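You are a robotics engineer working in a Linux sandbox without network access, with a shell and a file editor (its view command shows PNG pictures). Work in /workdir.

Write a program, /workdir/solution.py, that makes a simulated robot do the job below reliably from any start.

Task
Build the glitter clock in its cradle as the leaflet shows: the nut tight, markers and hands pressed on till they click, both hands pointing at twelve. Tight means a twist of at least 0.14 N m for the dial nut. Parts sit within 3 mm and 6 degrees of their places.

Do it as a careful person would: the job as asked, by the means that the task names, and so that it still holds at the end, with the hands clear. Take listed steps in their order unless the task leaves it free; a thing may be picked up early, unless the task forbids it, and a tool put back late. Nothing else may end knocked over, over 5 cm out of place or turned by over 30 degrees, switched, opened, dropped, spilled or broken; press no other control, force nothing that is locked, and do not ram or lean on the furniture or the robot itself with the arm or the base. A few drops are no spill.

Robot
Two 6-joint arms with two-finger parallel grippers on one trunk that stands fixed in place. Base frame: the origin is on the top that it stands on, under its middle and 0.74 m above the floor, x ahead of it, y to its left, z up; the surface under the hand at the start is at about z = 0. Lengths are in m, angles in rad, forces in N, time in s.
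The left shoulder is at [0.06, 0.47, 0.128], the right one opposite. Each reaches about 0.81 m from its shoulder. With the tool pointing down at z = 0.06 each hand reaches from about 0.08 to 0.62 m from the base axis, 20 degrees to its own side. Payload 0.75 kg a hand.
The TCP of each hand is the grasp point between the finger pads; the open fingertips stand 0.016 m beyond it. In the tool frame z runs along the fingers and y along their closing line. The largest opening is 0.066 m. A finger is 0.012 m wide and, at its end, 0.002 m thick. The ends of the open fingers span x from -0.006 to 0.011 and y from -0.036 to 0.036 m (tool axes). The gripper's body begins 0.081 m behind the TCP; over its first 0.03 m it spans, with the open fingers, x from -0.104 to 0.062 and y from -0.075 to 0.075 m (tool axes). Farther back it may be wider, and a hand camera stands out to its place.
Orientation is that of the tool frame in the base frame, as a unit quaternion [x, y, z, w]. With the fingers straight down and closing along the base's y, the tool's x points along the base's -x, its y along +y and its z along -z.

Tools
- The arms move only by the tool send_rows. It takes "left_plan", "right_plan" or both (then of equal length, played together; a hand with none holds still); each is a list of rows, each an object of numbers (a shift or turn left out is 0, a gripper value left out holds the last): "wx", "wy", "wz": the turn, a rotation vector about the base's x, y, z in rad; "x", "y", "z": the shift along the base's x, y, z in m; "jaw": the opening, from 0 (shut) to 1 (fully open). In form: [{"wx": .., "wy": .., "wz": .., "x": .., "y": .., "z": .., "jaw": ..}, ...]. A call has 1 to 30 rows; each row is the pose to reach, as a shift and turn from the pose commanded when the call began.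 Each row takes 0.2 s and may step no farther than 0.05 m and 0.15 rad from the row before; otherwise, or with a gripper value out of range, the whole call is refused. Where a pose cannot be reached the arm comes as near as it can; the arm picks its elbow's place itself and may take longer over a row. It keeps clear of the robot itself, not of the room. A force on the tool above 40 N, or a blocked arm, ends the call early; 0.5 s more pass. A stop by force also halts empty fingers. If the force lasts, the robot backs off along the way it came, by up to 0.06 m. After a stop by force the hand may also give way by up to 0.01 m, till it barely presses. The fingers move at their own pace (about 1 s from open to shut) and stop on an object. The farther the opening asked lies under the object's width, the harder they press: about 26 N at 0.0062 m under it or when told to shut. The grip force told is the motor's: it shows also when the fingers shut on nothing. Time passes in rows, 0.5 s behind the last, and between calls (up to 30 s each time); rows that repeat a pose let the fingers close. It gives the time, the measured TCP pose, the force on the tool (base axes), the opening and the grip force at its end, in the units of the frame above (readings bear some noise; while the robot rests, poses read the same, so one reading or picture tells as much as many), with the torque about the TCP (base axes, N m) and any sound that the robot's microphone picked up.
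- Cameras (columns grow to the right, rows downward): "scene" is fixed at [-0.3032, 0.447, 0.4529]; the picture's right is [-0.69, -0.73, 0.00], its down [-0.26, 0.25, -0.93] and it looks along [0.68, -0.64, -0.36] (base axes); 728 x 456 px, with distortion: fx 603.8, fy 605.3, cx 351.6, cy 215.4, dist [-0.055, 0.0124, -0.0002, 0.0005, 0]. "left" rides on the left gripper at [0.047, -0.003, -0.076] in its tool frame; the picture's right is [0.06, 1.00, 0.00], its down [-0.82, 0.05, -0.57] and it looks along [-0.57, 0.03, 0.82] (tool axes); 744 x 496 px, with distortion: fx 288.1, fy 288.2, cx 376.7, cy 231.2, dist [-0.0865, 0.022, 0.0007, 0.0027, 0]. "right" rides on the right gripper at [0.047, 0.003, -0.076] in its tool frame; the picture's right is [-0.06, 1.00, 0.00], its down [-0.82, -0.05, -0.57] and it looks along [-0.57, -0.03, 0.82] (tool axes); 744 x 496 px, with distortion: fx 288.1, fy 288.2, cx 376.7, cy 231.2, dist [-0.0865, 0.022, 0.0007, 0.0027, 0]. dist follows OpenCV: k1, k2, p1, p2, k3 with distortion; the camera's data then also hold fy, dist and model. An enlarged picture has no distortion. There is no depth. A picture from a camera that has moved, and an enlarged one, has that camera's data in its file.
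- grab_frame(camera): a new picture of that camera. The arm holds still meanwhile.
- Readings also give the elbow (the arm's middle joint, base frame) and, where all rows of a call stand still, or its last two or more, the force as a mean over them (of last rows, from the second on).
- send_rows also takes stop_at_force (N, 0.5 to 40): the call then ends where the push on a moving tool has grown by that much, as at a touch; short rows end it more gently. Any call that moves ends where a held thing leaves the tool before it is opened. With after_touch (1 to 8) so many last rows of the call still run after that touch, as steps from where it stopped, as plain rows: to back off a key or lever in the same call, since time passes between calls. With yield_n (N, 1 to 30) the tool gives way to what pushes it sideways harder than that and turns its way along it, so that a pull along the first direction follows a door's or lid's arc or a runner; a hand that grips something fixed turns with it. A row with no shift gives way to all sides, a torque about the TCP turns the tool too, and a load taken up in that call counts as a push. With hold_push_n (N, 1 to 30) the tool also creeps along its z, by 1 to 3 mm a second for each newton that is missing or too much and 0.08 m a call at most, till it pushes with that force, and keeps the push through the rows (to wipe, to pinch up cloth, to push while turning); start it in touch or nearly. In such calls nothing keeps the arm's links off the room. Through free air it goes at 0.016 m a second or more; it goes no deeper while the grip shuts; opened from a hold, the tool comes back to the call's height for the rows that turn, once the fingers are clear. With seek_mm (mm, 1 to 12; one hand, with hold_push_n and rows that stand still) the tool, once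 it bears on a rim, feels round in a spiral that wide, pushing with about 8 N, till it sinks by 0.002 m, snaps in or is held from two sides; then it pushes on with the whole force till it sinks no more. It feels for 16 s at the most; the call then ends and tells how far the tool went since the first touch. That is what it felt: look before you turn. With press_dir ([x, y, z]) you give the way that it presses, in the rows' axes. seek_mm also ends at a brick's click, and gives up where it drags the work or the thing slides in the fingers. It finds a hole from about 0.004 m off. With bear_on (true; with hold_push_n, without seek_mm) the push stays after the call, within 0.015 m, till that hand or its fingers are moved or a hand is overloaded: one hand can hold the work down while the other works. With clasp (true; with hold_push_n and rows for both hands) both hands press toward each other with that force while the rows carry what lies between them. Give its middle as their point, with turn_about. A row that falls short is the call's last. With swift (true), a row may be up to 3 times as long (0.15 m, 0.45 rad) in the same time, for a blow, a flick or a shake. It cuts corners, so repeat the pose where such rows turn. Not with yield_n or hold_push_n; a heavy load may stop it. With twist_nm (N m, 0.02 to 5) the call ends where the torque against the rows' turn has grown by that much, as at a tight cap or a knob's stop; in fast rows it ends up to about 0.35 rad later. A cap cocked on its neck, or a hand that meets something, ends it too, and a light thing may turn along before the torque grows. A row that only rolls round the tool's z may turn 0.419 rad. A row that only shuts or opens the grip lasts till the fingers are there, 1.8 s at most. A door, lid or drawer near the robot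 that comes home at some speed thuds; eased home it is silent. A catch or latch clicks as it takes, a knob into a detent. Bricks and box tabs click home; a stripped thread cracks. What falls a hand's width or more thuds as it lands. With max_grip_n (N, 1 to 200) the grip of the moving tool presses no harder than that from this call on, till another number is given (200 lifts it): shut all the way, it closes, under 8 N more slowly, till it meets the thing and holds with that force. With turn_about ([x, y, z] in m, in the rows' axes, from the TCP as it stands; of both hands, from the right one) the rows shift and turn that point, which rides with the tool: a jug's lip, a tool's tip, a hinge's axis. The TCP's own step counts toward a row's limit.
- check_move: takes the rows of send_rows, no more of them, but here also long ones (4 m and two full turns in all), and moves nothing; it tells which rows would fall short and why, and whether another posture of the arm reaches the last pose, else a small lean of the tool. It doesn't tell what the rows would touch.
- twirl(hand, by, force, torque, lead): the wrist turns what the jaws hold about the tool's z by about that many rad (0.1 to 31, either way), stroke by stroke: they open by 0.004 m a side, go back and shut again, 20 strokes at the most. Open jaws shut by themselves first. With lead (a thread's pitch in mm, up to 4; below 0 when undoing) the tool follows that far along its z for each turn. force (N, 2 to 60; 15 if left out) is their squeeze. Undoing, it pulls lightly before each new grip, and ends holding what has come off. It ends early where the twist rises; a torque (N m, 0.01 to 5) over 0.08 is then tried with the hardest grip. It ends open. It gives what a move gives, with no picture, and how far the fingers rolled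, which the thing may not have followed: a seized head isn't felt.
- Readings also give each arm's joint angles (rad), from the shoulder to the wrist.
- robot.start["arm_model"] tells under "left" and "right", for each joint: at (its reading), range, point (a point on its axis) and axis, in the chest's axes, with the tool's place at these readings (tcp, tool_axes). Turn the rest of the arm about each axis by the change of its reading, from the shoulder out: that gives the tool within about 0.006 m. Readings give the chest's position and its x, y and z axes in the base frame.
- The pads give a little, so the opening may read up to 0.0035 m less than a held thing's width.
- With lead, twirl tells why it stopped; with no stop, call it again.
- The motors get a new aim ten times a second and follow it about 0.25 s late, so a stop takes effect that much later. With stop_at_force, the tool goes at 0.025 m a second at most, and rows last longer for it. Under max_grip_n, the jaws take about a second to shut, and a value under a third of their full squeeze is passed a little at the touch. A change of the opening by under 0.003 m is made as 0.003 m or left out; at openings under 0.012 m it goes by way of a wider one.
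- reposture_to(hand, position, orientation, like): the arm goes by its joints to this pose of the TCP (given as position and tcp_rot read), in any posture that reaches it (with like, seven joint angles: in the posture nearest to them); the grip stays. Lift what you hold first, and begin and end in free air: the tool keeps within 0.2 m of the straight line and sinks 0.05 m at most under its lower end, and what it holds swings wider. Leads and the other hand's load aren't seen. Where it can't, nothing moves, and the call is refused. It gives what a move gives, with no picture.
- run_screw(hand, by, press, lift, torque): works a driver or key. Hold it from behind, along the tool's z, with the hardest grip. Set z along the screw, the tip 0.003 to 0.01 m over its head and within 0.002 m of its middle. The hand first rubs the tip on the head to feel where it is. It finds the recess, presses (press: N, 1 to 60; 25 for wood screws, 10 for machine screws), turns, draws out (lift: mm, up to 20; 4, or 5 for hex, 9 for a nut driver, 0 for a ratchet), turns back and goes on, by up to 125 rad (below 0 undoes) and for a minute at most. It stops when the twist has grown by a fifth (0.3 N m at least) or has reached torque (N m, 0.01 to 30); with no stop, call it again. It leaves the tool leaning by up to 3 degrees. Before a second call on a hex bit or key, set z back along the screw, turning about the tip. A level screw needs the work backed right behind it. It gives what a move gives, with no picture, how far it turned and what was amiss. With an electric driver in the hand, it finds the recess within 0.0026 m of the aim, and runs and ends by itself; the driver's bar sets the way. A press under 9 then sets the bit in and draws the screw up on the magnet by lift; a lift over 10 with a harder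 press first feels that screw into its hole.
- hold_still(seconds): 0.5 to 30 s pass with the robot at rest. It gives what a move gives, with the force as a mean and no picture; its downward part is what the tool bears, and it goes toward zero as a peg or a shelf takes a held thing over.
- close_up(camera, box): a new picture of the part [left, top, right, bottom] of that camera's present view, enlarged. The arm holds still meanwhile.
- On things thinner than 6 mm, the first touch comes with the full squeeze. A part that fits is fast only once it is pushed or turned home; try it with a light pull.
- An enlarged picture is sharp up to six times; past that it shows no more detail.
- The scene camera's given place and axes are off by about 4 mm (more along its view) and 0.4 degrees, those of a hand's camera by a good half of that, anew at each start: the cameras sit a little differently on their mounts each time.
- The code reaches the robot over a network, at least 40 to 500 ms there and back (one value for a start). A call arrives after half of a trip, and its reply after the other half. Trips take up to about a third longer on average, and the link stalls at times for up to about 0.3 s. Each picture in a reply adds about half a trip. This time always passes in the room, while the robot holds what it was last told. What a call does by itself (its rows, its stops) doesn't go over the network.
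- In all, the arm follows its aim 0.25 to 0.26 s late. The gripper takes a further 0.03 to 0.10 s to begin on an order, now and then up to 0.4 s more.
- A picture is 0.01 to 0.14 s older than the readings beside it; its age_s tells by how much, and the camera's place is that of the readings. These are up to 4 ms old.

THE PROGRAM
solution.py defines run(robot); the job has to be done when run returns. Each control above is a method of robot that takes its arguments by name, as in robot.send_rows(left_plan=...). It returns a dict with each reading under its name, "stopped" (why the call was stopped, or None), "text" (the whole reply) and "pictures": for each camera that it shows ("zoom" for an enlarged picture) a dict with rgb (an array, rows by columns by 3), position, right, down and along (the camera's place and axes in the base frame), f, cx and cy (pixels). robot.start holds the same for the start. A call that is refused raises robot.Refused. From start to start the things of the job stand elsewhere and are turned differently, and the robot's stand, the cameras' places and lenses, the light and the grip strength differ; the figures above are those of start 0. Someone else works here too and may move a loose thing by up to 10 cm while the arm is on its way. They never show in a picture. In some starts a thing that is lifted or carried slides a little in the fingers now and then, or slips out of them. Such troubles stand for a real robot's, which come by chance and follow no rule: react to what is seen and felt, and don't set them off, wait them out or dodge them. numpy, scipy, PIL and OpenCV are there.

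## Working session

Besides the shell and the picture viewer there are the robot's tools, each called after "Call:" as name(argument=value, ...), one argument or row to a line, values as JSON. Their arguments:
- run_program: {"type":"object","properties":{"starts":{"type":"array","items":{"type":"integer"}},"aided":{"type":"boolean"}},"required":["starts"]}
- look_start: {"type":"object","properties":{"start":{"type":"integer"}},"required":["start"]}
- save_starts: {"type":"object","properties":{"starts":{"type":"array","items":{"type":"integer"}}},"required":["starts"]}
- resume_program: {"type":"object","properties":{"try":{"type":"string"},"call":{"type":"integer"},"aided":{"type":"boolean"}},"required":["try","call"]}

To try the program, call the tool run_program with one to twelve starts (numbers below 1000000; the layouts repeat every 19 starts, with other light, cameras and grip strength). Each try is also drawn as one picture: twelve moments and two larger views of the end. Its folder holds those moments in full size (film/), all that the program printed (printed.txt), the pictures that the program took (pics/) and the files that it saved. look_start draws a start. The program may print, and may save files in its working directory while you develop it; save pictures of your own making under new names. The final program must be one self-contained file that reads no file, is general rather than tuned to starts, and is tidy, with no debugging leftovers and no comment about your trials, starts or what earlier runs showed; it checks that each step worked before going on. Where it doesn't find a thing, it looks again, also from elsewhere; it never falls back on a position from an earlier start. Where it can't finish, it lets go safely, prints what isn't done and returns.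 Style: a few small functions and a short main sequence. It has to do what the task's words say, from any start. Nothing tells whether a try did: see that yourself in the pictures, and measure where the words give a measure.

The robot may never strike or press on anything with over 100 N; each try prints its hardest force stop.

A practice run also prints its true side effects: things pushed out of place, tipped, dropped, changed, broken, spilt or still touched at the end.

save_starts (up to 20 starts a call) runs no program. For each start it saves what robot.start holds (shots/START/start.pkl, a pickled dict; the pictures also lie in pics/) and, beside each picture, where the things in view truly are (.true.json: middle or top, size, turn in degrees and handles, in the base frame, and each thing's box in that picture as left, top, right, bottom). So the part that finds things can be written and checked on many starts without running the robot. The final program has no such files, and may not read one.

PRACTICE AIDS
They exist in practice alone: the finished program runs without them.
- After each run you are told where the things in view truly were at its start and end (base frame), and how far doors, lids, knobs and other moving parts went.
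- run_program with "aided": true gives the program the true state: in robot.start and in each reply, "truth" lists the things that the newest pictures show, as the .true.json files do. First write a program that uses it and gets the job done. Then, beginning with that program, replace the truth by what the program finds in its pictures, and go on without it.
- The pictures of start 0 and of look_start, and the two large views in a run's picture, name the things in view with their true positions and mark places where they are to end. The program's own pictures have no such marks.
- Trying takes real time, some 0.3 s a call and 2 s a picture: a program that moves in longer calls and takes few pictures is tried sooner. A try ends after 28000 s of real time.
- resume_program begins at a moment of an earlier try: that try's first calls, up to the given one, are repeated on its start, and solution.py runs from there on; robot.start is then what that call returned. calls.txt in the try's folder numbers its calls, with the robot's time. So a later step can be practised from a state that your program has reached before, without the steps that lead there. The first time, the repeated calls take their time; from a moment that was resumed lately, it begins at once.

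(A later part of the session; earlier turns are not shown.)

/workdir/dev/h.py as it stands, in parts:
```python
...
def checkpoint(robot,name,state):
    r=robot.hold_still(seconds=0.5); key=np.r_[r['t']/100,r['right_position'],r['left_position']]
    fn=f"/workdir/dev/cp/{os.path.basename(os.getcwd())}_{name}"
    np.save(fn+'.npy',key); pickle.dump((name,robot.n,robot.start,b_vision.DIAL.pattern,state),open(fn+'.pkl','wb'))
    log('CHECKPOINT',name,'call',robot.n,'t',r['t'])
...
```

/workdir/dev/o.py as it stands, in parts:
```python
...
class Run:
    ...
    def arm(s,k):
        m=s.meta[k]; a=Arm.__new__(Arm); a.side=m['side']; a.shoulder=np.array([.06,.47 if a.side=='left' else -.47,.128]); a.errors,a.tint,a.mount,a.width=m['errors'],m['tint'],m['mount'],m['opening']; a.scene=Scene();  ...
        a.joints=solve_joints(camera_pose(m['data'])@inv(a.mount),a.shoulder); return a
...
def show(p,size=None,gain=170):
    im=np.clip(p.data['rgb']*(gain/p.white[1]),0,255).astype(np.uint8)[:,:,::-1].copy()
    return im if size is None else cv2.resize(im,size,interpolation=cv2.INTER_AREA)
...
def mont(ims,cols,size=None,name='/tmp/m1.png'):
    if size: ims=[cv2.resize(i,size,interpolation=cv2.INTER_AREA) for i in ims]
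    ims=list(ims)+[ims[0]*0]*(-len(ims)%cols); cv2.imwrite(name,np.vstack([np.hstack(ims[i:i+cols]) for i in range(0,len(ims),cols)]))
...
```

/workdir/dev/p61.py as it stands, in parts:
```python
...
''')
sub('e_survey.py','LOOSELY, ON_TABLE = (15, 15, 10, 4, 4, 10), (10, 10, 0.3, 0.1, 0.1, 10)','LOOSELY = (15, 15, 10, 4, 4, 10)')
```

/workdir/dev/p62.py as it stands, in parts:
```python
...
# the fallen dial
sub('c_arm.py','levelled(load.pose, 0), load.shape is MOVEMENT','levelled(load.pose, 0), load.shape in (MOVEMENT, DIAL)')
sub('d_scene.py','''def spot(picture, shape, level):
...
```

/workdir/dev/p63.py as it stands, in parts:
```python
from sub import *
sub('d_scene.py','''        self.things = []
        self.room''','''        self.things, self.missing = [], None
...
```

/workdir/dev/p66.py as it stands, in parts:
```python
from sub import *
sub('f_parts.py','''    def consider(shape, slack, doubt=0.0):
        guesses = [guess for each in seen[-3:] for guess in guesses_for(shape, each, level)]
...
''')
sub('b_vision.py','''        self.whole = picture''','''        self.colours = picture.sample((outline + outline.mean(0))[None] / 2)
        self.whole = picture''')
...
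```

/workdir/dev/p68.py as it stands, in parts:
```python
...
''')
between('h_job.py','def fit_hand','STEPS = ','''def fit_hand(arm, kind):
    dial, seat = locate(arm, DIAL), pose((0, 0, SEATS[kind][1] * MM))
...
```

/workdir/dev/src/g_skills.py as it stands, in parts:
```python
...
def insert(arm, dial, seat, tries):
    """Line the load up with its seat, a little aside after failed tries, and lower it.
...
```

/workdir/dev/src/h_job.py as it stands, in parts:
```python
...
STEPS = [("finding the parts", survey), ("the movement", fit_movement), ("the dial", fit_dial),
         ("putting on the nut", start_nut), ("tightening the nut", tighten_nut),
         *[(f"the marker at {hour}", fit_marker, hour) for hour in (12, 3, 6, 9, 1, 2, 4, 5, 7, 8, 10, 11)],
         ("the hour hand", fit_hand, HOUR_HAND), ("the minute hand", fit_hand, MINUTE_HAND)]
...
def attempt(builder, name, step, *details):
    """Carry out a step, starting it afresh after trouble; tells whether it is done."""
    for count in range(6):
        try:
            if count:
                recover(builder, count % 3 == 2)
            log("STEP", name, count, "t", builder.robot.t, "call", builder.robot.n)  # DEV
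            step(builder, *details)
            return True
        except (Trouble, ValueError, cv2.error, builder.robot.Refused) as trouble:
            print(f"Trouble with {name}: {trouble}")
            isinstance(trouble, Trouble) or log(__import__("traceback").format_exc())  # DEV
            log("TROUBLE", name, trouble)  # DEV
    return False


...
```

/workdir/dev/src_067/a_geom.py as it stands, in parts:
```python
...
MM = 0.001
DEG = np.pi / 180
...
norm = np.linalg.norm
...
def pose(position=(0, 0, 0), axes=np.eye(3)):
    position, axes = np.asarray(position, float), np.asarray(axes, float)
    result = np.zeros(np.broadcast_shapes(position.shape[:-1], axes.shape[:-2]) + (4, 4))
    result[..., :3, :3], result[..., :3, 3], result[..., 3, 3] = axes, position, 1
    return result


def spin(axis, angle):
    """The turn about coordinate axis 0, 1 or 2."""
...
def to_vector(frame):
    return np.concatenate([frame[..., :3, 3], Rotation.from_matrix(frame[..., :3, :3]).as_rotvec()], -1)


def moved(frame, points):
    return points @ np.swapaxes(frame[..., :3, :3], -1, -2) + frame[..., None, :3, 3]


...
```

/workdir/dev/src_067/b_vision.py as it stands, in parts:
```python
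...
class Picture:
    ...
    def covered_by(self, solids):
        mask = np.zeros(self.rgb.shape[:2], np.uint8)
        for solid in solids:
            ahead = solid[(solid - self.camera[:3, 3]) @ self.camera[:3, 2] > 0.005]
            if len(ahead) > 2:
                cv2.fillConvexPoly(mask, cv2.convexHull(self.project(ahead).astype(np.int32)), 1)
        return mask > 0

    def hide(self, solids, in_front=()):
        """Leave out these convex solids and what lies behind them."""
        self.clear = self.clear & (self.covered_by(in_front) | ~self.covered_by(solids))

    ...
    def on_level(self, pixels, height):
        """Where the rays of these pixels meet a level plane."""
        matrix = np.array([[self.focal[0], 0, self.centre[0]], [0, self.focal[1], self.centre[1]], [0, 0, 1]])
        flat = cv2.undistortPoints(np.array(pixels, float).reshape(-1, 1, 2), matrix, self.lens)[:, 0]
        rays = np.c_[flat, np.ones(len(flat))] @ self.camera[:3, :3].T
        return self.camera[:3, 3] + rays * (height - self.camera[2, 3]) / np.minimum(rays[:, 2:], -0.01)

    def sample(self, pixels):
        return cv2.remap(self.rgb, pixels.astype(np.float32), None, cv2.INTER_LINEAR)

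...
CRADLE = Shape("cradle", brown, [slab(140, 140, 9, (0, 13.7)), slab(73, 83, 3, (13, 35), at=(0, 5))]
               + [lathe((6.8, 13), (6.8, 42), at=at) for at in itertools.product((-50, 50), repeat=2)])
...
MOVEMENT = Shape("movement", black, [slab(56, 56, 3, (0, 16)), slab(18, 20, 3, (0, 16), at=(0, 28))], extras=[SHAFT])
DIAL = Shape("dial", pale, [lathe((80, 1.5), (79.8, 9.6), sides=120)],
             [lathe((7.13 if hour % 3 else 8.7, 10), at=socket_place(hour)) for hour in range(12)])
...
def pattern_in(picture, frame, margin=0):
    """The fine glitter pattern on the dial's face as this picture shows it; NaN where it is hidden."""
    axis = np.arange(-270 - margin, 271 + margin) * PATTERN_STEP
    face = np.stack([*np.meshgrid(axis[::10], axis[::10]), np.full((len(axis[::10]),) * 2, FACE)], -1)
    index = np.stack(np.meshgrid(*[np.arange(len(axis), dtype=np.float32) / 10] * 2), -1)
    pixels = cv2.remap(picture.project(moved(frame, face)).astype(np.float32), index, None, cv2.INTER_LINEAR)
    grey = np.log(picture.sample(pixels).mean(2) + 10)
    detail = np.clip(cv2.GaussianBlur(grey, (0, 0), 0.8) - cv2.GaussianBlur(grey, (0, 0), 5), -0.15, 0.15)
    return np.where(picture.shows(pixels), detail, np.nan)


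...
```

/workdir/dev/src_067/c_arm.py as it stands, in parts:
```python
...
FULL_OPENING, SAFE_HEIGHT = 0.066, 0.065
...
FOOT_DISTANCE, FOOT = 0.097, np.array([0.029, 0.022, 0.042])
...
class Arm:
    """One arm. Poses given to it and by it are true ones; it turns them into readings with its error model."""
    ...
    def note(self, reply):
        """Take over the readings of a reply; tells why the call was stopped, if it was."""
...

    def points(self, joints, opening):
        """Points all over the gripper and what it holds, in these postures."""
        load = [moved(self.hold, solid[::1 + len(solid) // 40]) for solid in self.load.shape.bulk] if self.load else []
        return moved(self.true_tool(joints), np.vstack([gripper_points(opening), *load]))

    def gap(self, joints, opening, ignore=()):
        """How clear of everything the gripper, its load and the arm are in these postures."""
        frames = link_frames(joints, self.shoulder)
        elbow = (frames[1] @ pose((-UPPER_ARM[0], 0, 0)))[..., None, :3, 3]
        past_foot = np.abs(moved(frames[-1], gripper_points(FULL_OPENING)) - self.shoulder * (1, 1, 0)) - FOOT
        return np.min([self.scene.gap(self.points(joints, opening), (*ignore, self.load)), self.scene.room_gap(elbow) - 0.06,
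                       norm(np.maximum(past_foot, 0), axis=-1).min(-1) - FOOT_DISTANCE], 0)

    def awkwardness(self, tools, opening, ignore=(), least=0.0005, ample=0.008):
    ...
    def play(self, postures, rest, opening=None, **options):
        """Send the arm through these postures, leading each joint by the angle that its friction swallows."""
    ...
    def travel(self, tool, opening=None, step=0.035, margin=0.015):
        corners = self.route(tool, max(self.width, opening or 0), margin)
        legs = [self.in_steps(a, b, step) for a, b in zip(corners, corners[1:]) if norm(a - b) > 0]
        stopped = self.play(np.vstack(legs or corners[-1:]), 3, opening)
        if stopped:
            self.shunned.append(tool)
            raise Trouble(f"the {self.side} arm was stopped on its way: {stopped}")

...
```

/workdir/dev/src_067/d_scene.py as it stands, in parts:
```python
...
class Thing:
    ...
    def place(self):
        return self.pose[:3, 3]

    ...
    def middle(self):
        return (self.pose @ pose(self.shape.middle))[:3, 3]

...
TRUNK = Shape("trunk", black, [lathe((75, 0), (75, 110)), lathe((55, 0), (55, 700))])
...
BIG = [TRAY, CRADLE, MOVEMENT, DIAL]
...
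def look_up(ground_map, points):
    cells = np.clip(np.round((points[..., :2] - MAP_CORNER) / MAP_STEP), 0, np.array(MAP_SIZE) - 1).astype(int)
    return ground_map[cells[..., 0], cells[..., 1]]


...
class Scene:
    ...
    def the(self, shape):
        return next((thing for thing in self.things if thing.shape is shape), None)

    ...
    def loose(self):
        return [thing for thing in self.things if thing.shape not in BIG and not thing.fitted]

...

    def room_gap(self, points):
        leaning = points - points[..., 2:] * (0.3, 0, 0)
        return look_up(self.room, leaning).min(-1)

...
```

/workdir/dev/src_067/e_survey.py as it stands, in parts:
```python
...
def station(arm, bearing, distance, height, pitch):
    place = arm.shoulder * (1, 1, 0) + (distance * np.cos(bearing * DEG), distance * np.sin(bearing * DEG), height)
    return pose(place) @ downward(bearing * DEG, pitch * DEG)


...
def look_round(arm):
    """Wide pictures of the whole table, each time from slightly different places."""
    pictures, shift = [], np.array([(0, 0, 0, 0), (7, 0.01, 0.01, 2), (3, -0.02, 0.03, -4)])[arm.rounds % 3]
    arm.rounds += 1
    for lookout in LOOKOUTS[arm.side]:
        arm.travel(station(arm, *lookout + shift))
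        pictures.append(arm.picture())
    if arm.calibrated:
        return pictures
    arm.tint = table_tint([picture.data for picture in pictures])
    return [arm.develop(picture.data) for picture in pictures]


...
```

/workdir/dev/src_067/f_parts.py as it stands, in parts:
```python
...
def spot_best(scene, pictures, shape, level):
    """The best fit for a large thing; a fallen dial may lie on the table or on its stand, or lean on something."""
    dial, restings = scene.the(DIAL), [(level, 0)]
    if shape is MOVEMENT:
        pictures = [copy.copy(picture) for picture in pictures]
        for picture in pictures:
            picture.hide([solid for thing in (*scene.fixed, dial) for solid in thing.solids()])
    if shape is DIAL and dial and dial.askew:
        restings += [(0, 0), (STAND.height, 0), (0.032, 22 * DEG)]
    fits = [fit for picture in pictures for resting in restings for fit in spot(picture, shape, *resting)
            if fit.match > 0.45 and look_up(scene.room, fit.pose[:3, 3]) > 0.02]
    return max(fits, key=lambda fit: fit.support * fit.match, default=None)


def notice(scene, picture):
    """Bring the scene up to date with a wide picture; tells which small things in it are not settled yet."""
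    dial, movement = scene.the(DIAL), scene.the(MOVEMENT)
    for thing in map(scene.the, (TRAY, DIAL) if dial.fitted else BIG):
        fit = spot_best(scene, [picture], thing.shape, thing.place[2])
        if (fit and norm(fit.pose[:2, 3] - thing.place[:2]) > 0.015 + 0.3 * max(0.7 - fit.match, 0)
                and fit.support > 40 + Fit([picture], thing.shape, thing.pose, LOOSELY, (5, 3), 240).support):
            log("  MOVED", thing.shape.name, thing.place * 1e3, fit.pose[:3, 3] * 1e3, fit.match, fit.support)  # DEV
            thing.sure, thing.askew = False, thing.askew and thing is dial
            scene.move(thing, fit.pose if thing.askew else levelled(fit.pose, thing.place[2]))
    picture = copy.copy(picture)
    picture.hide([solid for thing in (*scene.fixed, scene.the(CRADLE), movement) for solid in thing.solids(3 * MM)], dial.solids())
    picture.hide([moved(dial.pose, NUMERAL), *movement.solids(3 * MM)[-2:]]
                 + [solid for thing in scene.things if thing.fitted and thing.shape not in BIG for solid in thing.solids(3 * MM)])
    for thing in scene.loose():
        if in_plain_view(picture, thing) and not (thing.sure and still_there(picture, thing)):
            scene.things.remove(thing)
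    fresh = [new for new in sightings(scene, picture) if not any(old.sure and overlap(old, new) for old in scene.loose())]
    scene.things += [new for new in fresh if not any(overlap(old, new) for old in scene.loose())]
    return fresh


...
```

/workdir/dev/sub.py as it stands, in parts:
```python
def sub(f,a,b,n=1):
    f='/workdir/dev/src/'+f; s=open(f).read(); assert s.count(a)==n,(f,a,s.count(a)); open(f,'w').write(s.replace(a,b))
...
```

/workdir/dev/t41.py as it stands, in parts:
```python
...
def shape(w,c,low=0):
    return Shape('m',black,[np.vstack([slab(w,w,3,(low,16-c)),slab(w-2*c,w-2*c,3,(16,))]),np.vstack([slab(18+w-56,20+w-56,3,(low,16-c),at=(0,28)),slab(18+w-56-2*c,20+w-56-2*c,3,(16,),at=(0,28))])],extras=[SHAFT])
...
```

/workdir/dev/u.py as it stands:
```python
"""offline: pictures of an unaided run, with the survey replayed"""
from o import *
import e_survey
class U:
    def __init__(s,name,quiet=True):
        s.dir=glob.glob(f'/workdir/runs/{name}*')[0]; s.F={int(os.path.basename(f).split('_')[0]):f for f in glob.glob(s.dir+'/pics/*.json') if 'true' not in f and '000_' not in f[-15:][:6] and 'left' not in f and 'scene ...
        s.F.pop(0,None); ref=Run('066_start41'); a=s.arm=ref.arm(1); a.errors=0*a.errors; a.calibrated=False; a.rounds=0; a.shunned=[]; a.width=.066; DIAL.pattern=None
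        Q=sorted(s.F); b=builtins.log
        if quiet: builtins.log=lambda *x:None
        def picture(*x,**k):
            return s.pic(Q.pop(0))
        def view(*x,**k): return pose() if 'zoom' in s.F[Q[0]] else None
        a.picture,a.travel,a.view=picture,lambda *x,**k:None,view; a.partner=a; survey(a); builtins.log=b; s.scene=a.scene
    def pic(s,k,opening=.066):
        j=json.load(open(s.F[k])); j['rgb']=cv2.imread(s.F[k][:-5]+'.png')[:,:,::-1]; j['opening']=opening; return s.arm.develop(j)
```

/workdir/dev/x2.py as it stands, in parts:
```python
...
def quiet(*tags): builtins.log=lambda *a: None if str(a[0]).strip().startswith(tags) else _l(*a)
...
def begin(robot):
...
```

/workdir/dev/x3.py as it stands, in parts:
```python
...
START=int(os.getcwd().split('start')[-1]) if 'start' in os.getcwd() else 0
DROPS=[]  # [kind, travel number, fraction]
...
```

```bash
cd /workdir/dev; cat > p69.py <<'EOF'
from sub import *
sub('b_vision.py','picture.sample(pixels).mean(2) + 10','picture.sample(pixels)[..., 1] + 10')
f='f_parts.py'
sub(f,'''    dial, restings = scene.the(DIAL), [(level, 0)]
    if shape is MOVEMENT:
        pictures = [copy.copy(picture) for picture in pictures]
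        for picture in pictures:
            picture.hide([solid for thing in (*scene.fixed, dial) for solid in thing.solids()])
''','''    dial, restings, pictures = scene.the(DIAL), [(level, 0)], [copy.copy(picture) for picture in pictures]
    for picture in pictures:
        if shape is MOVEMENT:
            picture.hide([solid for thing in (*scene.fixed, dial) for solid in thing.solids()])
        if shape is DIAL:
            picture.clear = picture.clear & scene.table_in(picture)
''')
sub(f,'''        if (fit and norm(fit.pose[:2, 3] - thing.place[:2]) > 0.015''','''        if (fit and norm((fit.pose[:3, 3] - thing.place) * (1, 1, thing.askew)) > 0.015''')
sub(f,'''    picture.hide([solid for thing in (*scene.fixed, scene.the(CRADLE), movement) for solid in thing.solids(3 * MM)], dial.solids())
''','''    picture.hide([solid for thing in (*scene.fixed, scene.the(CRADLE), movement)
                  for solid in thing.solids(-14 * MM if thing.shape is TRUNK else 3 * MM)], dial.solids())
''')
sub('d_scene.py','''    def room_gap(self, points):
''','''    def table_in(self, picture):
        """Which pixels of a picture are clear of the walls and the leaflet."""
        pixels = np.stack(np.meshgrid(*[np.arange(2, length, 4) for length in picture.size]), -1)
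        free = look_up(self.room, picture.on_level(pixels, 0)).reshape(pixels.shape[:2]) > 0.008
        return cv2.resize(free.astype(np.uint8), tuple(picture.size)) > 0

    def room_gap(self, points):
''')
sub('e_survey.py','''        arm.travel(station(arm, *lookout + shift))
''','''        arm.travel(station(arm, *lookout + shift), None if arm.load else FULL_OPENING)
''')
c='c_arm.py'
sub(c,'''    def points(self, joints, opening):
        """Points all over the gripper and what it holds, in these postures."""
        load = [moved(self.hold, solid[::1 + len(solid) // 40]) for solid in self.load.shape.bulk] if self.load else []
''','''    def points(self, joints, opening, ignore=()):
        """Points all over the gripper and what it holds, in these postures."""
        solids = [] if self.load in (None, *ignore) else self.load.shape.bulk
        load = [moved(self.hold, solid[::1 + len(solid) // 40]) for solid in solids]
''')
sub(c,'''        return np.min([self.scene.gap(self.points(joints, opening), (*ignore, self.load)), self.scene.room_gap(elbow) - 0.06,
                       norm(np.maximum(past_foot, 0), axis=-1).min(-1) - FOOT_DISTANCE], 0)
''','''        return np.min([self.scene.gap(self.points(joints, opening, ignore), (*ignore, self.load)),
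                       self.scene.room_gap(elbow) - 0.06, norm(np.maximum(past_foot, 0), axis=-1).min(-1) - FOOT_DISTANCE], 0)
''')
sub('h_job.py','''    for count in range(6):
        try:''','''    for count in range(9):
        try:''')
EOF
python3 p69.py; cat > t69.py <<'EOF'
from u import *
np.set_printoptions(precision=1,suppress=True,linewidth=200)
u=U('069_start65'); sc=u.scene; d=sc.the(DIAL); d.askew=True; d.pose=pose((.402,-.191,0))@spin(2,d and 111*DEG); ims=[]
for k in (134,136,152,204,228):
    p=u.pic(k,0 if k<150 else .066); f=spot_best(sc,[p],DIAL,0); print(k,f and (to_vector(f.pose)*1e3,round(f.match,2)))
    im=show(p); im[~sc.table_in(p),2]=255; ims.append(im)
notice(sc,u.pic(134,0)); print(d.place)
u=U('069_start61'); sc=u.scene; print([(t.shape.material.__name__,np.round(t.middle[:2]*1e3).tolist()) for t in sc.loose()])
for k in (1066,1068,1072):
    sc.things=[t for t in sc.things if t.shape in BIG]; p=u.pic(k); print(k,[(t.shape.material.__name__,np.round(t.middle[:2]*1e3).tolist()) for t in notice(sc,p) if norm(t.place)<.15])
    im=show(p); im[p.covered_by(sc.fixed[1].solids(-.014)),2]=200; ims.append(im)
mont(ims,4,(480,320))
EOF
python3 t69.py
```

```text
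134 (array([  396.2,  -194.8,    41.4,    -0.3,     0.6, -2787.5]), np.float64(0.89))
136 (array([  396. ,  -195.3,    41.8,     0.8,    -1.4, -2787.2]), np.float64(0.87))
152 (array([  395.7,  -194.6,    42.1,     1.8,     0.8, -2786.9]), np.float64(0.99))
204 (array([  395.6,  -194.4,    42.4,     1.6,     1.8, -2786.8]), np.float64(0.99))
228 (array([  396.1,  -194.9,    41.6,     0.6,     1.1, -2787.2]), np.float64(0.89))
  MOVED dial [ 402. -191.    0.] [ 396.2 -194.8   41.4] 0.8881679981151583 477.8343829859552
[ 0.4 -0.2  0. ]
[('black', [653.0, -636.0]), ('black', [616.0, -637.0]), ('black', [164.0, -170.0]), ('gold', [482.0, 68.0]), ('gold', [414.0, -106.0]), ('gold', [306.0, -53.0]), ('gold', [118.0, -34.0]), ('black', [378.0, -119.0]), ('black', [88.0, 29.0]), ('gold', [305.0, 83.0]), ('gold', [453.0, -80.0]), ('black', [351.0, 83.0]), ('black', [470.0, -38.0]), ('black', [306.0, 37.0]), ('black', [412.0, -21.0]), ('black', [306.0, -9.0]), ('black', [260.0, -9.0])]
1066 [('black', [85.0, 28.0])]
  MOVED dial [ 419.7 -418.2   45. ] [ 375.7 -229.5   41.7] 0.643049049684294 309.9496419478297
1068 []
1072 [('black', [87.0, 29.0])]
```

```bash
cd /workdir; cat > solution.py <<'EOF'
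import sys; sys.path.insert(0,'/workdir/dev')
from x3 import *
cv2.setNumThreads(1); LIMIT[:]=1500,2500; quiet('settle','adjust','view')
_settle=Arm.settle; N=[{65:3,46:1,52:2,57:2}.get(START,0)]
def settle(self,tool,*a):
    _settle(self,tool,*a)
    if self.load and self.load.shape is DIAL and N[0]>0:
        N[0]-=1
        if N[0]==0:
            load=self.load; self.load=None; self.play(self.joints[None],2,self.width+0.008); self.play(self.joints[None],3,0); self.load=load; log('INDUCED DROP dial'); self.note(self.reply)
Arm.settle=settle
def run(robot):
    robot,st,R,L=begin(robot)
    DROPS[:]={50:[[MOVEMENT,1,.6],[DIAL,1,.5]],51:[[MOVEMENT,1,.9],[DIAL,2,.4]],53:[[MOVEMENT,1,.3],[DIAL,1,.9]],54:[[MOVEMENT,1,.75],[DIAL,2,.8]],52:[[MOVEMENT,1,.8]],57:[[MOVEMENT,1,.5]]}.get(START,[])
    for i in (0,1,2):
        if not attempt(R,*STEPS[i]): log('FAILED',STEPS[i][0]); return
        st['done']=i+1; checkpoint(robot,f's{i:02d}',st)
    log('FINISHED',robot.t,robot.n)
EOF
```

```text
(no output)
```

Call:
run_program(
  starts=[65,46,52,57,50,51,53,54],
  aided=true,
)

```text
start 65: the program ran to its end; ended at 425 s after 189 calls; force stops 0; side effects: none; picture: runs/070_start65/film.png
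truly, at the start (base frame, m): clock cradle middle [0.401, -0.193, 0.021], turned -159.0 degrees; clock movement middle [0.25, -0.206, 0.024], turned -105.0 degrees; glitter clock dial middle [0.351, -0.458, 0.05], turned -106.0 degrees; dial nut middle [0.422, -0.066, 0.005], turned 115.0 degrees; small hour marker middle [0.17, -0.03, 0.007], turned 93.0 degrees; small hour marker middle [0.308, 0.034, 0.012], turned -90.0 degrees; large hour marker middle [0.308, 0.079, 0.012], turned -90.0 degrees; small hour marker middle [0.353, 0.034, 0.012], turned -90.0 degrees; small hour marker middle [0.263, -0.011, 0.012], turned -90.0 degrees; large hour marker middle [0.24, -0.098, 0.008], turned -94.0 degrees; small hour marker middle [0.244, -0.267, 0.007], turned -19.0 degrees; small hour marker middle [0.308, -0.011, 0.012], turned -90.0 degrees; large hour marker middle [0.44, -0.012, 0.008], turned 125.0 degrees; small hour marker middle [0.517, 0.075, 0.007], turned 153.0 degrees; small hour marker middle [0.38, -0.063, 0.007], turned 43.0 degrees; large hour marker middle [0.15, 0.056, 0.008], turned 51.0 degrees
truly, at the end (base frame, m): clock cradle middle [0.401, -0.192, 0.021], turned -159.0 degrees; clock movement middle [0.403, -0.197, 0.053], turned -159.0 degrees; glitter clock dial middle [0.401, -0.192, 0.047], turned -159.0 degrees; dial nut middle [0.422, -0.066, 0.005], turned 115.0 degrees; small hour marker middle [0.17, -0.03, 0.007], turned 93.0 degrees; small hour marker middle [0.308, 0.034, 0.012], turned -90.0 degrees; large hour marker middle [0.308, 0.079, 0.012], turned -90.0 degrees; small hour marker middle [0.353, 0.034, 0.012], turned -90.0 degrees; small hour marker middle [0.263, -0.011, 0.012], turned -90.0 degrees; large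 hour marker middle [0.24, -0.098, 0.008], turned -94.0 degrees; small hour marker middle [0.244, -0.267, 0.007], turned -19.0 degrees; small hour marker middle [0.308, -0.011, 0.012], turned -90.0 degrees; large hour marker middle [0.44, -0.012, 0.008], turned 125.0 degrees; small hour marker middle [0.517, 0.075, 0.007], turned 153.0 degrees; small hour marker middle [0.38, -0.063, 0.007], turned 43.0 degrees; large hour marker middle [0.15, 0.056, 0.008], turned 51.0 degrees
Trouble with the dial: the dial has slipped out of the fingers

start 46: the program ran to its end; ended at 426 s after 165 calls; force stops 0; side effects: none; picture: runs/070_start46/film.png
truly, at the start (base frame, m): clock cradle middle [0.401, -0.193, 0.021], turned -159.0 degrees; clock movement middle [0.25, -0.206, 0.024], turned -105.0 degrees; glitter clock dial middle [0.351, -0.457, 0.05], turned -106.0 degrees; dial nut middle [0.422, -0.066, 0.005], turned 115.0 degrees; small hour marker middle [0.17, -0.03, 0.007], turned 93.0 degrees; small hour marker middle [0.308, 0.034, 0.012], turned -90.0 degrees; large hour marker middle [0.308, 0.079, 0.012], turned -90.0 degrees; small hour marker middle [0.353, 0.034, 0.012], turned -90.0 degrees; small hour marker middle [0.263, -0.011, 0.012], turned -90.0 degrees; large hour marker middle [0.24, -0.098, 0.008], turned -94.0 degrees; small hour marker middle [0.244, -0.267, 0.007], turned -19.0 degrees; small hour marker middle [0.308, -0.011, 0.012], turned -90.0 degrees; large hour marker middle [0.44, -0.011, 0.008], turned 125.0 degrees; small hour marker middle [0.517, 0.076, 0.007], turned 153.0 degrees; small hour marker middle [0.38, -0.063, 0.007], turned 43.0 degrees; large hour marker middle [0.15, 0.056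, 0.008], turned 51.0 degrees
truly, at the end (base frame, m): clock cradle middle [0.402, -0.192, 0.021], turned -159.0 degrees; clock movement middle [0.403, -0.196, 0.053], turned -159.0 degrees; glitter clock dial middle [0.401, -0.192, 0.047], turned -159.0 degrees; dial nut middle [0.422, -0.066, 0.005], turned 115.0 degrees; small hour marker middle [0.17, -0.03, 0.007], turned 93.0 degrees; small hour marker middle [0.308, 0.034, 0.012], turned -90.0 degrees; large hour marker middle [0.308, 0.079, 0.012], turned -90.0 degrees; small hour marker middle [0.353, 0.034, 0.012], turned -90.0 degrees; small hour marker middle [0.263, -0.011, 0.012], turned -90.0 degrees; large hour marker middle [0.24, -0.098, 0.008], turned -94.0 degrees; small hour marker middle [0.244, -0.267, 0.007], turned -19.0 degrees; small hour marker middle [0.308, -0.011, 0.012], turned -90.0 degrees; large hour marker middle [0.44, -0.011, 0.008], turned 125.0 degrees; small hour marker middle [0.517, 0.076, 0.007], turned 153.0 degrees; small hour marker middle [0.38, -0.063, 0.007], turned 43.0 degrees; large hour marker middle [0.15, 0.056, 0.008], turned 51.0 degrees
Trouble with the dial: the dial has slipped out of the fingers

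start 52: the program ran to its end; ended at 447 s after 202 calls; force stops 0; side effects: none; picture: runs/070_start52/film.png
truly, at the start (base frame, m): clock cradle middle [0.405, -0.228, 0.021], turned 170.0 degrees; clock movement middle [0.155, -0.202, 0.024], turned 121.0 degrees; glitter clock dial middle [0.389, -0.436, 0.05], turned -84.0 degrees; dial nut middle [0.44, -0.068, 0.005], turned 3.0 degrees; small hour marker middle [0.084, 0.03, 0.007], turned -158.0 degrees; small hour marker middle [0.308, 0.034, 0.012], turned -90.0 degrees; large hour marker middle [0.308, 0.079, 0.012], turned -90.0 degrees; small hour marker middle [0.353, 0.034, 0.012], turned -90.0 degrees; small hour marker middle [0.203, -0.049, 0.007], turned 22.0 degrees; large hour marker middle [0.28, -0.146, 0.008], turned 138.0 degrees; small hour marker middle [0.281, -0.225, 0.007], turned -55.0 degrees; small hour marker middle [0.308, -0.011, 0.012], turned -90.0 degrees; large hour marker middle [0.449, -0.12, 0.008], turned 88.0 degrees; small hour marker middle [0.436, 0.071, 0.007], turned -154.0 degrees; small hour marker middle [0.353, -0.056, 0.012], turned -90.0 degrees; large hour marker middle [0.263, 0.034, 0.012], turned -90.0 degrees
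truly, at the end (base frame, m): clock cradle middle [0.406, -0.228, 0.021], turned 170.0 degrees; clock movement middle [0.404, -0.232, 0.053], turned 170.0 degrees; glitter clock dial middle [0.405, -0.227, 0.047], turned 170.0 degrees; dial nut middle [0.44, -0.068, 0.005], turned 3.0 degrees; small hour marker middle [0.084, 0.03, 0.007], turned -158.0 degrees; small hour marker middle [0.308, 0.034, 0.012], turned -90.0 degrees; large hour marker middle [0.308, 0.079, 0.012], turned -90.0 degrees; small hour marker middle [0.353, 0.034, 0.012], turned -90.0 degrees; small hour marker middle [0.203, -0.049, 0.007], turned 22.0 degrees; large hour marker middle [0.28, -0.146, 0.008], turned 138.0 degrees; small hour marker middle [0.281, -0.225, 0.007], turned -55.0 degrees; small hour marker middle [0.308, -0.011, 0.012], turned -90.0 degrees; large hour marker middle [0.449, -0.12, 0.008], turned 88.0 degrees; small hour marker middle [0.436, 0.071, 0.007], turned -154.0 degrees; small hour marker middle [0.353, -0.056, 0.012], turned -90.0 degrees; large hour marker middle [0.263, 0.034, 0.012], turned -90.0 degrees
Trouble with the movement: the movement has slipped out of the fingers
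Trouble with the dial: the dial has slipped out of the fingers

start 57: the program ran to its end; ended at 535 s after 242 calls; force stops 0; side effects: none; picture: runs/070_start57/film.png
truly, at the start (base frame, m): clock cradle middle [0.404, -0.241, 0.021], turned -178.0 degrees; clock movement middle [0.113, -0.256, 0.024], turned -76.0 degrees; glitter clock dial middle [0.408, -0.453, 0.05], turned -84.0 degrees; dial nut middle [0.437, -0.04, 0.005], turned -122.0 degrees; small hour marker middle [0.192, 0.111, 0.007], turned 105.0 degrees; small hour marker middle [0.308, 0.034, 0.012], turned -90.0 degrees; large hour marker middle [0.308, 0.079, 0.012], turned -90.0 degrees; small hour marker middle [0.353, 0.034, 0.012], turned -90.0 degrees; small hour marker middle [0.263, -0.011, 0.012], turned -90.0 degrees; large hour marker middle [0.308, -0.056, 0.012], turned -90.0 degrees; small hour marker middle [0.236, -0.134, 0.007], turned 20.0 degrees; small hour marker middle [0.308, -0.011, 0.012], turned -90.0 degrees; large hour marker middle [0.317, -0.142, 0.008], turned 90.0 degrees; small hour marker middle [0.482, 0.025, 0.007], turned -17.0 degrees; small hour marker middle [0.278, -0.198, 0.007], turned -131.0 degrees; large hour marker middle [0.113, -0.051, 0.008], turned 40.0 degrees
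truly, at the end (base frame, m): clock cradle middle [0.404, -0.242, 0.021], turned -179.0 degrees; clock movement middle [0.404, -0.247, 0.053], turned -179.0 degrees; glitter clock dial middle [0.404, -0.242, 0.047], turned -179.0 degrees; dial nut middle [0.437, -0.04, 0.005], turned -122.0 degrees; small hour marker middle [0.192, 0.111, 0.007], turned 105.0 degrees; small hour marker middle [0.308, 0.034, 0.012], turned -90.0 degrees; large hour marker middle [0.308, 0.079, 0.012], turned -90.0 degrees; small hour marker middle [0.353, 0.034, 0.012], turned -90.0 degrees; small hour marker middle [0.263, -0.011, 0.012], turned -90.0 degrees; large hour marker middle [0.308, -0.056, 0.012], turned -90.0 degrees; small hour marker middle [0.236, -0.134, 0.007], turned 20.0 degrees; small hour marker middle [0.308, -0.011, 0.012], turned -90.0 degrees; large hour marker middle [0.317, -0.142, 0.008], turned 90.0 degrees; small hour marker middle [0.482, 0.025, 0.007], turned -17.0 degrees; small hour marker middle [0.322, -0.224, 0.007], turned -27.0 degrees; large hour marker middle [0.113, -0.051, 0.008], turned 40.0 degrees
Trouble with the movement: the movement has slipped out of the fingers
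Trouble with the dial: the dial has slipped out of the fingers

start 50: the program ran to its end; ended at 602 s after 279 calls; force stops 0; side effects: none; picture: runs/070_start50/film.png
truly, at the start (base frame, m): clock cradle middle [0.396, -0.348, 0.021], turned -127.0 degrees; clock movement middle [0.22, -0.295, 0.024], turned 81.0 degrees; glitter clock dial middle [0.296, -0.554, 0.05], turned -103.0 degrees; dial nut middle [0.467, -0.178, 0.005], turned 59.0 degrees; small hour marker middle [0.081, -0.098, 0.007], turned 46.0 degrees; small hour marker middle [0.308, -0.066, 0.012], turned -90.0 degrees; large hour marker middle [0.308, -0.021, 0.012], turned -90.0 degrees; small hour marker middle [0.353, -0.066, 0.012], turned -90.0 degrees; small hour marker middle [0.194, -0.181, 0.007], turned -83.0 degrees; large hour marker middle [0.308, -0.156, 0.012], turned -90.0 degrees; small hour marker middle [0.118, -0.218, 0.007], turned 91.0 degrees; small hour marker middle [0.308, -0.111, 0.012], turned -90.0 degrees; large hour marker middle [0.353, -0.111, 0.012], turned -90.0 degrees; small hour marker middle [0.353, -0.021, 0.012], turned -90.0 degrees; small hour marker middle [0.414, -0.213, 0.007], turned -129.0 degrees; large hour marker middle [0.263, -0.066, 0.012], turned -90.0 degrees
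truly, at the end (base frame, m): clock cradle middle [0.396, -0.348, 0.021], turned -127.0 degrees; clock movement middle [0.266, -0.267, 0.016], turned -52.0 degrees; glitter clock dial middle [0.296, -0.554, 0.05], turned -103.0 degrees; dial nut middle [0.467, -0.178, 0.005], turned 59.0 degrees; small hour marker middle [0.081, -0.098, 0.007], turned 46.0 degrees; small hour marker middle [0.308, -0.066, 0.012], turned -90.0 degrees; large hour marker middle [0.308, -0.021, 0.012], turned -90.0 degrees; small hour marker middle [0.353, -0.066, 0.012], turned -90.0 degrees; small hour marker middle [0.194, -0.181, 0.007], turned -83.0 degrees; large hour marker middle [0.308, -0.156, 0.012], turned -90.0 degrees; small hour marker middle [0.118, -0.218, 0.007], turned 91.0 degrees; small hour marker middle [0.308, -0.111, 0.012], turned -90.0 degrees; large hour marker middle [0.353, -0.111, 0.012], turned -90.0 degrees; small hour marker middle [0.353, -0.021, 0.012], turned -90.0 degrees; small hour marker middle [0.414, -0.213, 0.007], turned -129.0 degrees; large hour marker middle [0.263, -0.066, 0.012], turned -90.0 degrees
Trouble with the movement: the movement has slipped out of the fingers
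Trouble with the movement: the movement cannot be made out
Trouble with the movement: the left arm's views of the tray do not agree
Trouble with the movement: the movement cannot be made out
Trouble with the movement: the movement cannot be made out
Trouble with the movement: the left arm's views of the tray do not agree
Trouble with the movement: the movement cannot be made out
Trouble with the movement: the movement cannot be made out
Trouble with the movement: the left arm's views of the tray do not agree

start 51: the program ran to its end; ended at 678 s after 294 calls; force stops 0; side effects: none; picture: runs/070_start51/film.png
truly, at the start (base frame, m): clock cradle middle [0.268, -0.194, 0.021], turned -90.0 degrees; clock movement middle [0.115, -0.241, 0.024], turned 35.0 degrees; glitter clock dial middle [0.247, -0.398, 0.05], turned -92.0 degrees; dial nut middle [0.371, -0.069, 0.005], turned -77.0 degrees; small hour marker middle [0.128, 0.049, 0.012], turned -90.0 degrees; small hour marker middle [0.172, 0.004, 0.012], turned -90.0 degrees; large hour marker middle [0.173, 0.049, 0.012], turned -90.0 degrees; small hour marker middle [0.217, 0.003, 0.012], turned -90.0 degrees; small hour marker middle [0.127, -0.041, 0.012], turned -90.0 degrees; large hour marker middle [0.172, -0.086, 0.012], turned -90.0 degrees; small hour marker middle [0.127, -0.086, 0.012], turned -90.0 degrees; small hour marker middle [0.172, -0.041, 0.012], turned -90.0 degrees; large hour marker middle [0.217, -0.042, 0.012], turned -90.0 degrees; small hour marker middle [0.315, 0.067, 0.007], turned -75.0 degrees; small hour marker middle [0.316, -0.068, 0.007], turned -91.0 degrees; large hour marker middle [0.127, 0.004, 0.012], turned -90.0 degrees
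truly, at the end (base frame, m): clock cradle middle [0.268, -0.194, 0.021], turned -90.0 degrees; clock movement middle [0.261, -0.076, 0.022], turned 116.0 degrees; glitter clock dial middle [0.247, -0.398, 0.05], turned -92.0 degrees; dial nut middle [0.371, -0.069, 0.005], turned -77.0 degrees; small hour marker middle [0.128, 0.049, 0.012], turned -90.0 degrees; small hour marker middle [0.172, 0.004, 0.012], turned -90.0 degrees; large hour marker middle [0.173, 0.049, 0.012], turned -90.0 degrees; small hour marker middle [0.217, 0.003, 0.012], turned -90.0 degrees; small hour marker middle [0.127, -0.041, 0.012], turned -90.0 degrees; large hour marker middle [0.172, -0.086, 0.012], turned -90.0 degrees; small hour marker middle [0.127, -0.086, 0.012], turned -90.0 degrees; small hour marker middle [0.172, -0.041, 0.012], turned -90.0 degrees; large hour marker middle [0.217, -0.042, 0.012], turned -90.0 degrees; small hour marker middle [0.315, 0.067, 0.007], turned -75.0 degrees; small hour marker middle [0.316, -0.068, 0.007], turned -91.0 degrees; large hour marker middle [0.127, 0.004, 0.012], turned -90.0 degrees
Trouble with the movement: the movement has slipped out of the fingers
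Trouble with the movement: the movement cannot be made out
Trouble with the movement: the movement cannot be made out
Trouble with the movement: the movement cannot be made out
Trouble with the movement: the movement cannot be made out
Trouble with the movement: the movement cannot be made out
Trouble with the movement: the movement cannot be made out
Trouble with the movement: the movement cannot be made out
Trouble with the movement: the movement cannot be made out

start 53: the program ran to its end; ended at 413 s after 192 calls; force stops 0; side effects: none; picture: runs/070_start53/film.png
truly, at the start (base frame, m): clock cradle middle [0.364, -0.244, 0.021], turned -17.0 degrees; clock movement middle [0.216, -0.194, 0.024], turned -63.0 degrees; glitter clock dial middle [0.329, -0.451, 0.05], turned -108.0 degrees; dial nut middle [0.488, -0.137, 0.005], turned 138.0 degrees; small hour marker middle [0.095, 0.109, 0.007], turned -140.0 degrees; small hour marker middle [0.327, 0.024, 0.015], turned -89.0 degrees; large hour marker middle [0.308, 0.079, 0.012], turned -90.0 degrees; small hour marker middle [0.391, 0.043, 0.007], turned 84.0 degrees; large hour marker middle [0.308, -0.056, 0.012], turned -90.0 degrees; small hour marker middle [0.209, -0.052, 0.007], turned -55.0 degrees; small hour marker middle [0.308, -0.011, 0.012], turned -90.0 degrees; large hour marker middle [0.428, -0.094, 0.008], turned -180.0 degrees; small hour marker middle [0.353, 0.079, 0.012], turned -90.0 degrees; small hour marker middle [0.363, -0.086, 0.007], turned 43.0 degrees; large hour marker middle [0.11, -0.005, 0.008], turned 117.0 degrees; hour hand middle [0.481, -0.054, 0.004], turned 134.0 degrees
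truly, at the end (base frame, m): clock cradle middle [0.362, -0.246, 0.021], turned -17.0 degrees; clock movement middle [0.363, -0.242, 0.053], turned -17.0 degrees; glitter clock dial middle [0.362, -0.247, 0.047], turned -18.0 degrees; dial nut middle [0.488, -0.137, 0.005], turned 138.0 degrees; small hour marker middle [0.095, 0.109, 0.007], turned -140.0 degrees; small hour marker middle [0.327, 0.024, 0.015], turned -89.0 degrees; large hour marker middle [0.308, 0.079, 0.012], turned -90.0 degrees; small hour marker middle [0.391, 0.043, 0.007], turned 84.0 degrees; small hour marker middle [0.112, -0.122, 0.007], turned 57.0 degrees; large hour marker middle [0.308, -0.056, 0.012], turned -90.0 degrees; small hour marker middle [0.209, -0.052, 0.007], turned -55.0 degrees; small hour marker middle [0.308, -0.011, 0.012], turned -90.0 degrees; large hour marker middle [0.428, -0.094, 0.008], turned -180.0 degrees; small hour marker middle [0.353, 0.079, 0.012], turned -90.0 degrees; small hour marker middle [0.363, -0.086, 0.007], turned 43.0 degrees; large hour marker middle [0.11, -0.005, 0.008], turned 117.0 degrees
Trouble with the movement: the movement has slipped out of the fingers
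Trouble with the dial: the dial has slipped out of the fingers

start 54: the program ran to its end; ended at 602 s after 296 calls; force stops 0; side effects: none; picture: runs/070_start54/film.png
truly, at the start (base frame, m): clock cradle middle [0.325, -0.262, 0.021], turned -55.0 degrees; clock movement middle [0.175, -0.306, 0.024], turned -94.0 degrees; glitter clock dial middle [0.266, -0.469, 0.05], turned -107.0 degrees; dial nut middle [0.365, -0.014, 0.005], turned -66.0 degrees; small hour marker middle [0.213, 0.079, 0.012], turned -90.0 degrees; small hour marker middle [0.283, 0.04, 0.015], turned 113.0 degrees; large hour marker middle [0.258, 0.079, 0.012], turned -90.0 degrees; small hour marker middle [0.448, 0.062, 0.007], turned -133.0 degrees; small hour marker middle [0.319, -0.122, 0.007], turned -125.0 degrees; large hour marker middle [0.14, -0.217, 0.008], turned -11.0 degrees; small hour marker middle [0.166, -0.182, 0.007], turned 165.0 degrees; small hour marker middle [0.258, -0.011, 0.012], turned -90.0 degrees; large hour marker middle [0.303, -0.011, 0.012], turned -90.0 degrees; small hour marker middle [0.303, 0.079, 0.012], turned -90.0 degrees; small hour marker middle [0.303, -0.056, 0.012], turned -90.0 degrees; large hour marker middle [0.116, 0.047, 0.008], turned 117.0 degrees
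truly, at the end (base frame, m): clock cradle middle [0.322, -0.262, 0.021], turned -55.0 degrees; clock movement middle [0.326, -0.259, 0.053], turned -55.0 degrees; glitter clock dial middle [0.322, -0.262, 0.047], turned -55.0 degrees; dial nut middle [0.365, -0.014, 0.005], turned -66.0 degrees; small hour marker middle [0.213, 0.079, 0.012], turned -90.0 degrees; small hour marker middle [0.283, 0.04, 0.015], turned 113.0 degrees; large hour marker middle [0.258, 0.079, 0.012], turned -90.0 degrees; small hour marker middle [0.448, 0.062, 0.007], turned -133.0 degrees; small hour marker middle [0.319, -0.122, 0.007], turned -125.0 degrees; large hour marker middle [0.14, -0.217, 0.008], turned -11.0 degrees; small hour marker middle [0.166, -0.182, 0.007], turned 165.0 degrees; small hour marker middle [0.258, -0.011, 0.012], turned -90.0 degrees; large hour marker middle [0.303, -0.011, 0.012], turned -90.0 degrees; small hour marker middle [0.303, 0.079, 0.012], turned -90.0 degrees; small hour marker middle [0.303, -0.056, 0.012], turned -90.0 degrees; large hour marker middle [0.116, 0.047, 0.008], turned 117.0 degrees
Trouble with the movement: the movement is no longer where it was
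Trouble with the movement: the movement has slipped out of the fingers
Trouble with the dial: the dial has slipped out of the fingers
```

```bash
cd /workdir; for s in 50 51; do echo == $s; grep -v "^  pic " runs/070_start$s/log.txt | sed -n '/INDUCED/,$p' | cut -c1-160 | head -24; done; python3 - <<'EOF'
import cv2,numpy as np
ims=[cv2.imread(f'/workdir/runs/070_start{s}/film.png')[600:] for s in (50,51)]
cv2.imwrite('/tmp/m1.png',np.vstack(ims))
EOF
```

```text
== 50
INDUCED DROP movement [355.4 -313.5  98.7]
TROUBLE the movement the movement has slipped out of the fingers
STEP the movement 1 t 170.5 call 81
  traced [289.9 -300.6  -2.5 215.1 -254.4 1591.1] 0.04
TROUBLE the movement the movement cannot be made out
TROUBLE the movement the left arm's views of the tray do not agree
STEP the movement 3 t 286.9 call 137
  traced [307.7 -319.3  19.3  22.2 427.1 -2629.3] 0.05
TROUBLE the movement the movement cannot be made out
STEP the movement 4 t 333.9 call 159
  traced [314.6 -323.7  23.3 -24.7 337.6 921.9] 0.02
TROUBLE the movement the movement cannot be made out
TROUBLE the movement the left arm's views of the tray do not agree
STEP the movement 6 t 470.0 call 220
  traced [299.8 -299.2  -2.6 425.7 -62.8 2294.4] 0.03
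TROUBLE the movement the movement cannot be made out
STEP the movement 7 t 518.0 call 242
  traced [299.3 -301.3  -0.7 370.9 -81.6 2205.4] 0.03
TROUBLE the movement the movement cannot be made out
TROUBLE the movement the left arm's views of the tray do not agree
FAILED the movement
== 51
INDUCED DROP movement [274.6 -182.9 107.1]
TROUBLE the movement the movement has slipped out of the fingers
STEP the movement 1 t 183.3 call 81
  traced [228.6 -106.0  -1.8 294.5 148.1 -1499.4] 0.07
TROUBLE the movement the movement cannot be made out
  CRAMPED 0.4 [0, 2, 3, 3, 3, 3]
  offset [  5.9   4.1]
STEP the movement 2 t 310.2 call 135
  traced [234.9 -109.9  -1.9 -220.0 -355.0 2059.8] 0.07
TROUBLE the movement the movement cannot be made out
STEP the movement 3 t 358.2 call 158
  traced [231.2 -108.9  -0.3 -88.7 -439.5 3065.2] 0.06
TROUBLE the movement the movement cannot be made out
STEP the movement 4 t 410.7 call 181
  traced [232.3 -110.7  -2.0 279.4 -298.0 -963.8] 0.06
TROUBLE the movement the movement cannot be made out
STEP the movement 5 t 487.1 call 212
  traced [235.6 -117.6  -2.9 187.9 -419.1 -2063.9] 0.07
TROUBLE the movement the movement cannot be made out
STEP the movement 6 t 535.7 call 235
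  traced [224.6 -110.3  -2.1 -376.9 172.9 -2937.8] 0.07
TROUBLE the movement the movement cannot be made out
STEP the movement 7 t 587.4 call 257
  traced [228.2 -116.6   9.8 246.1 -120.5 808.0] 0.07
```

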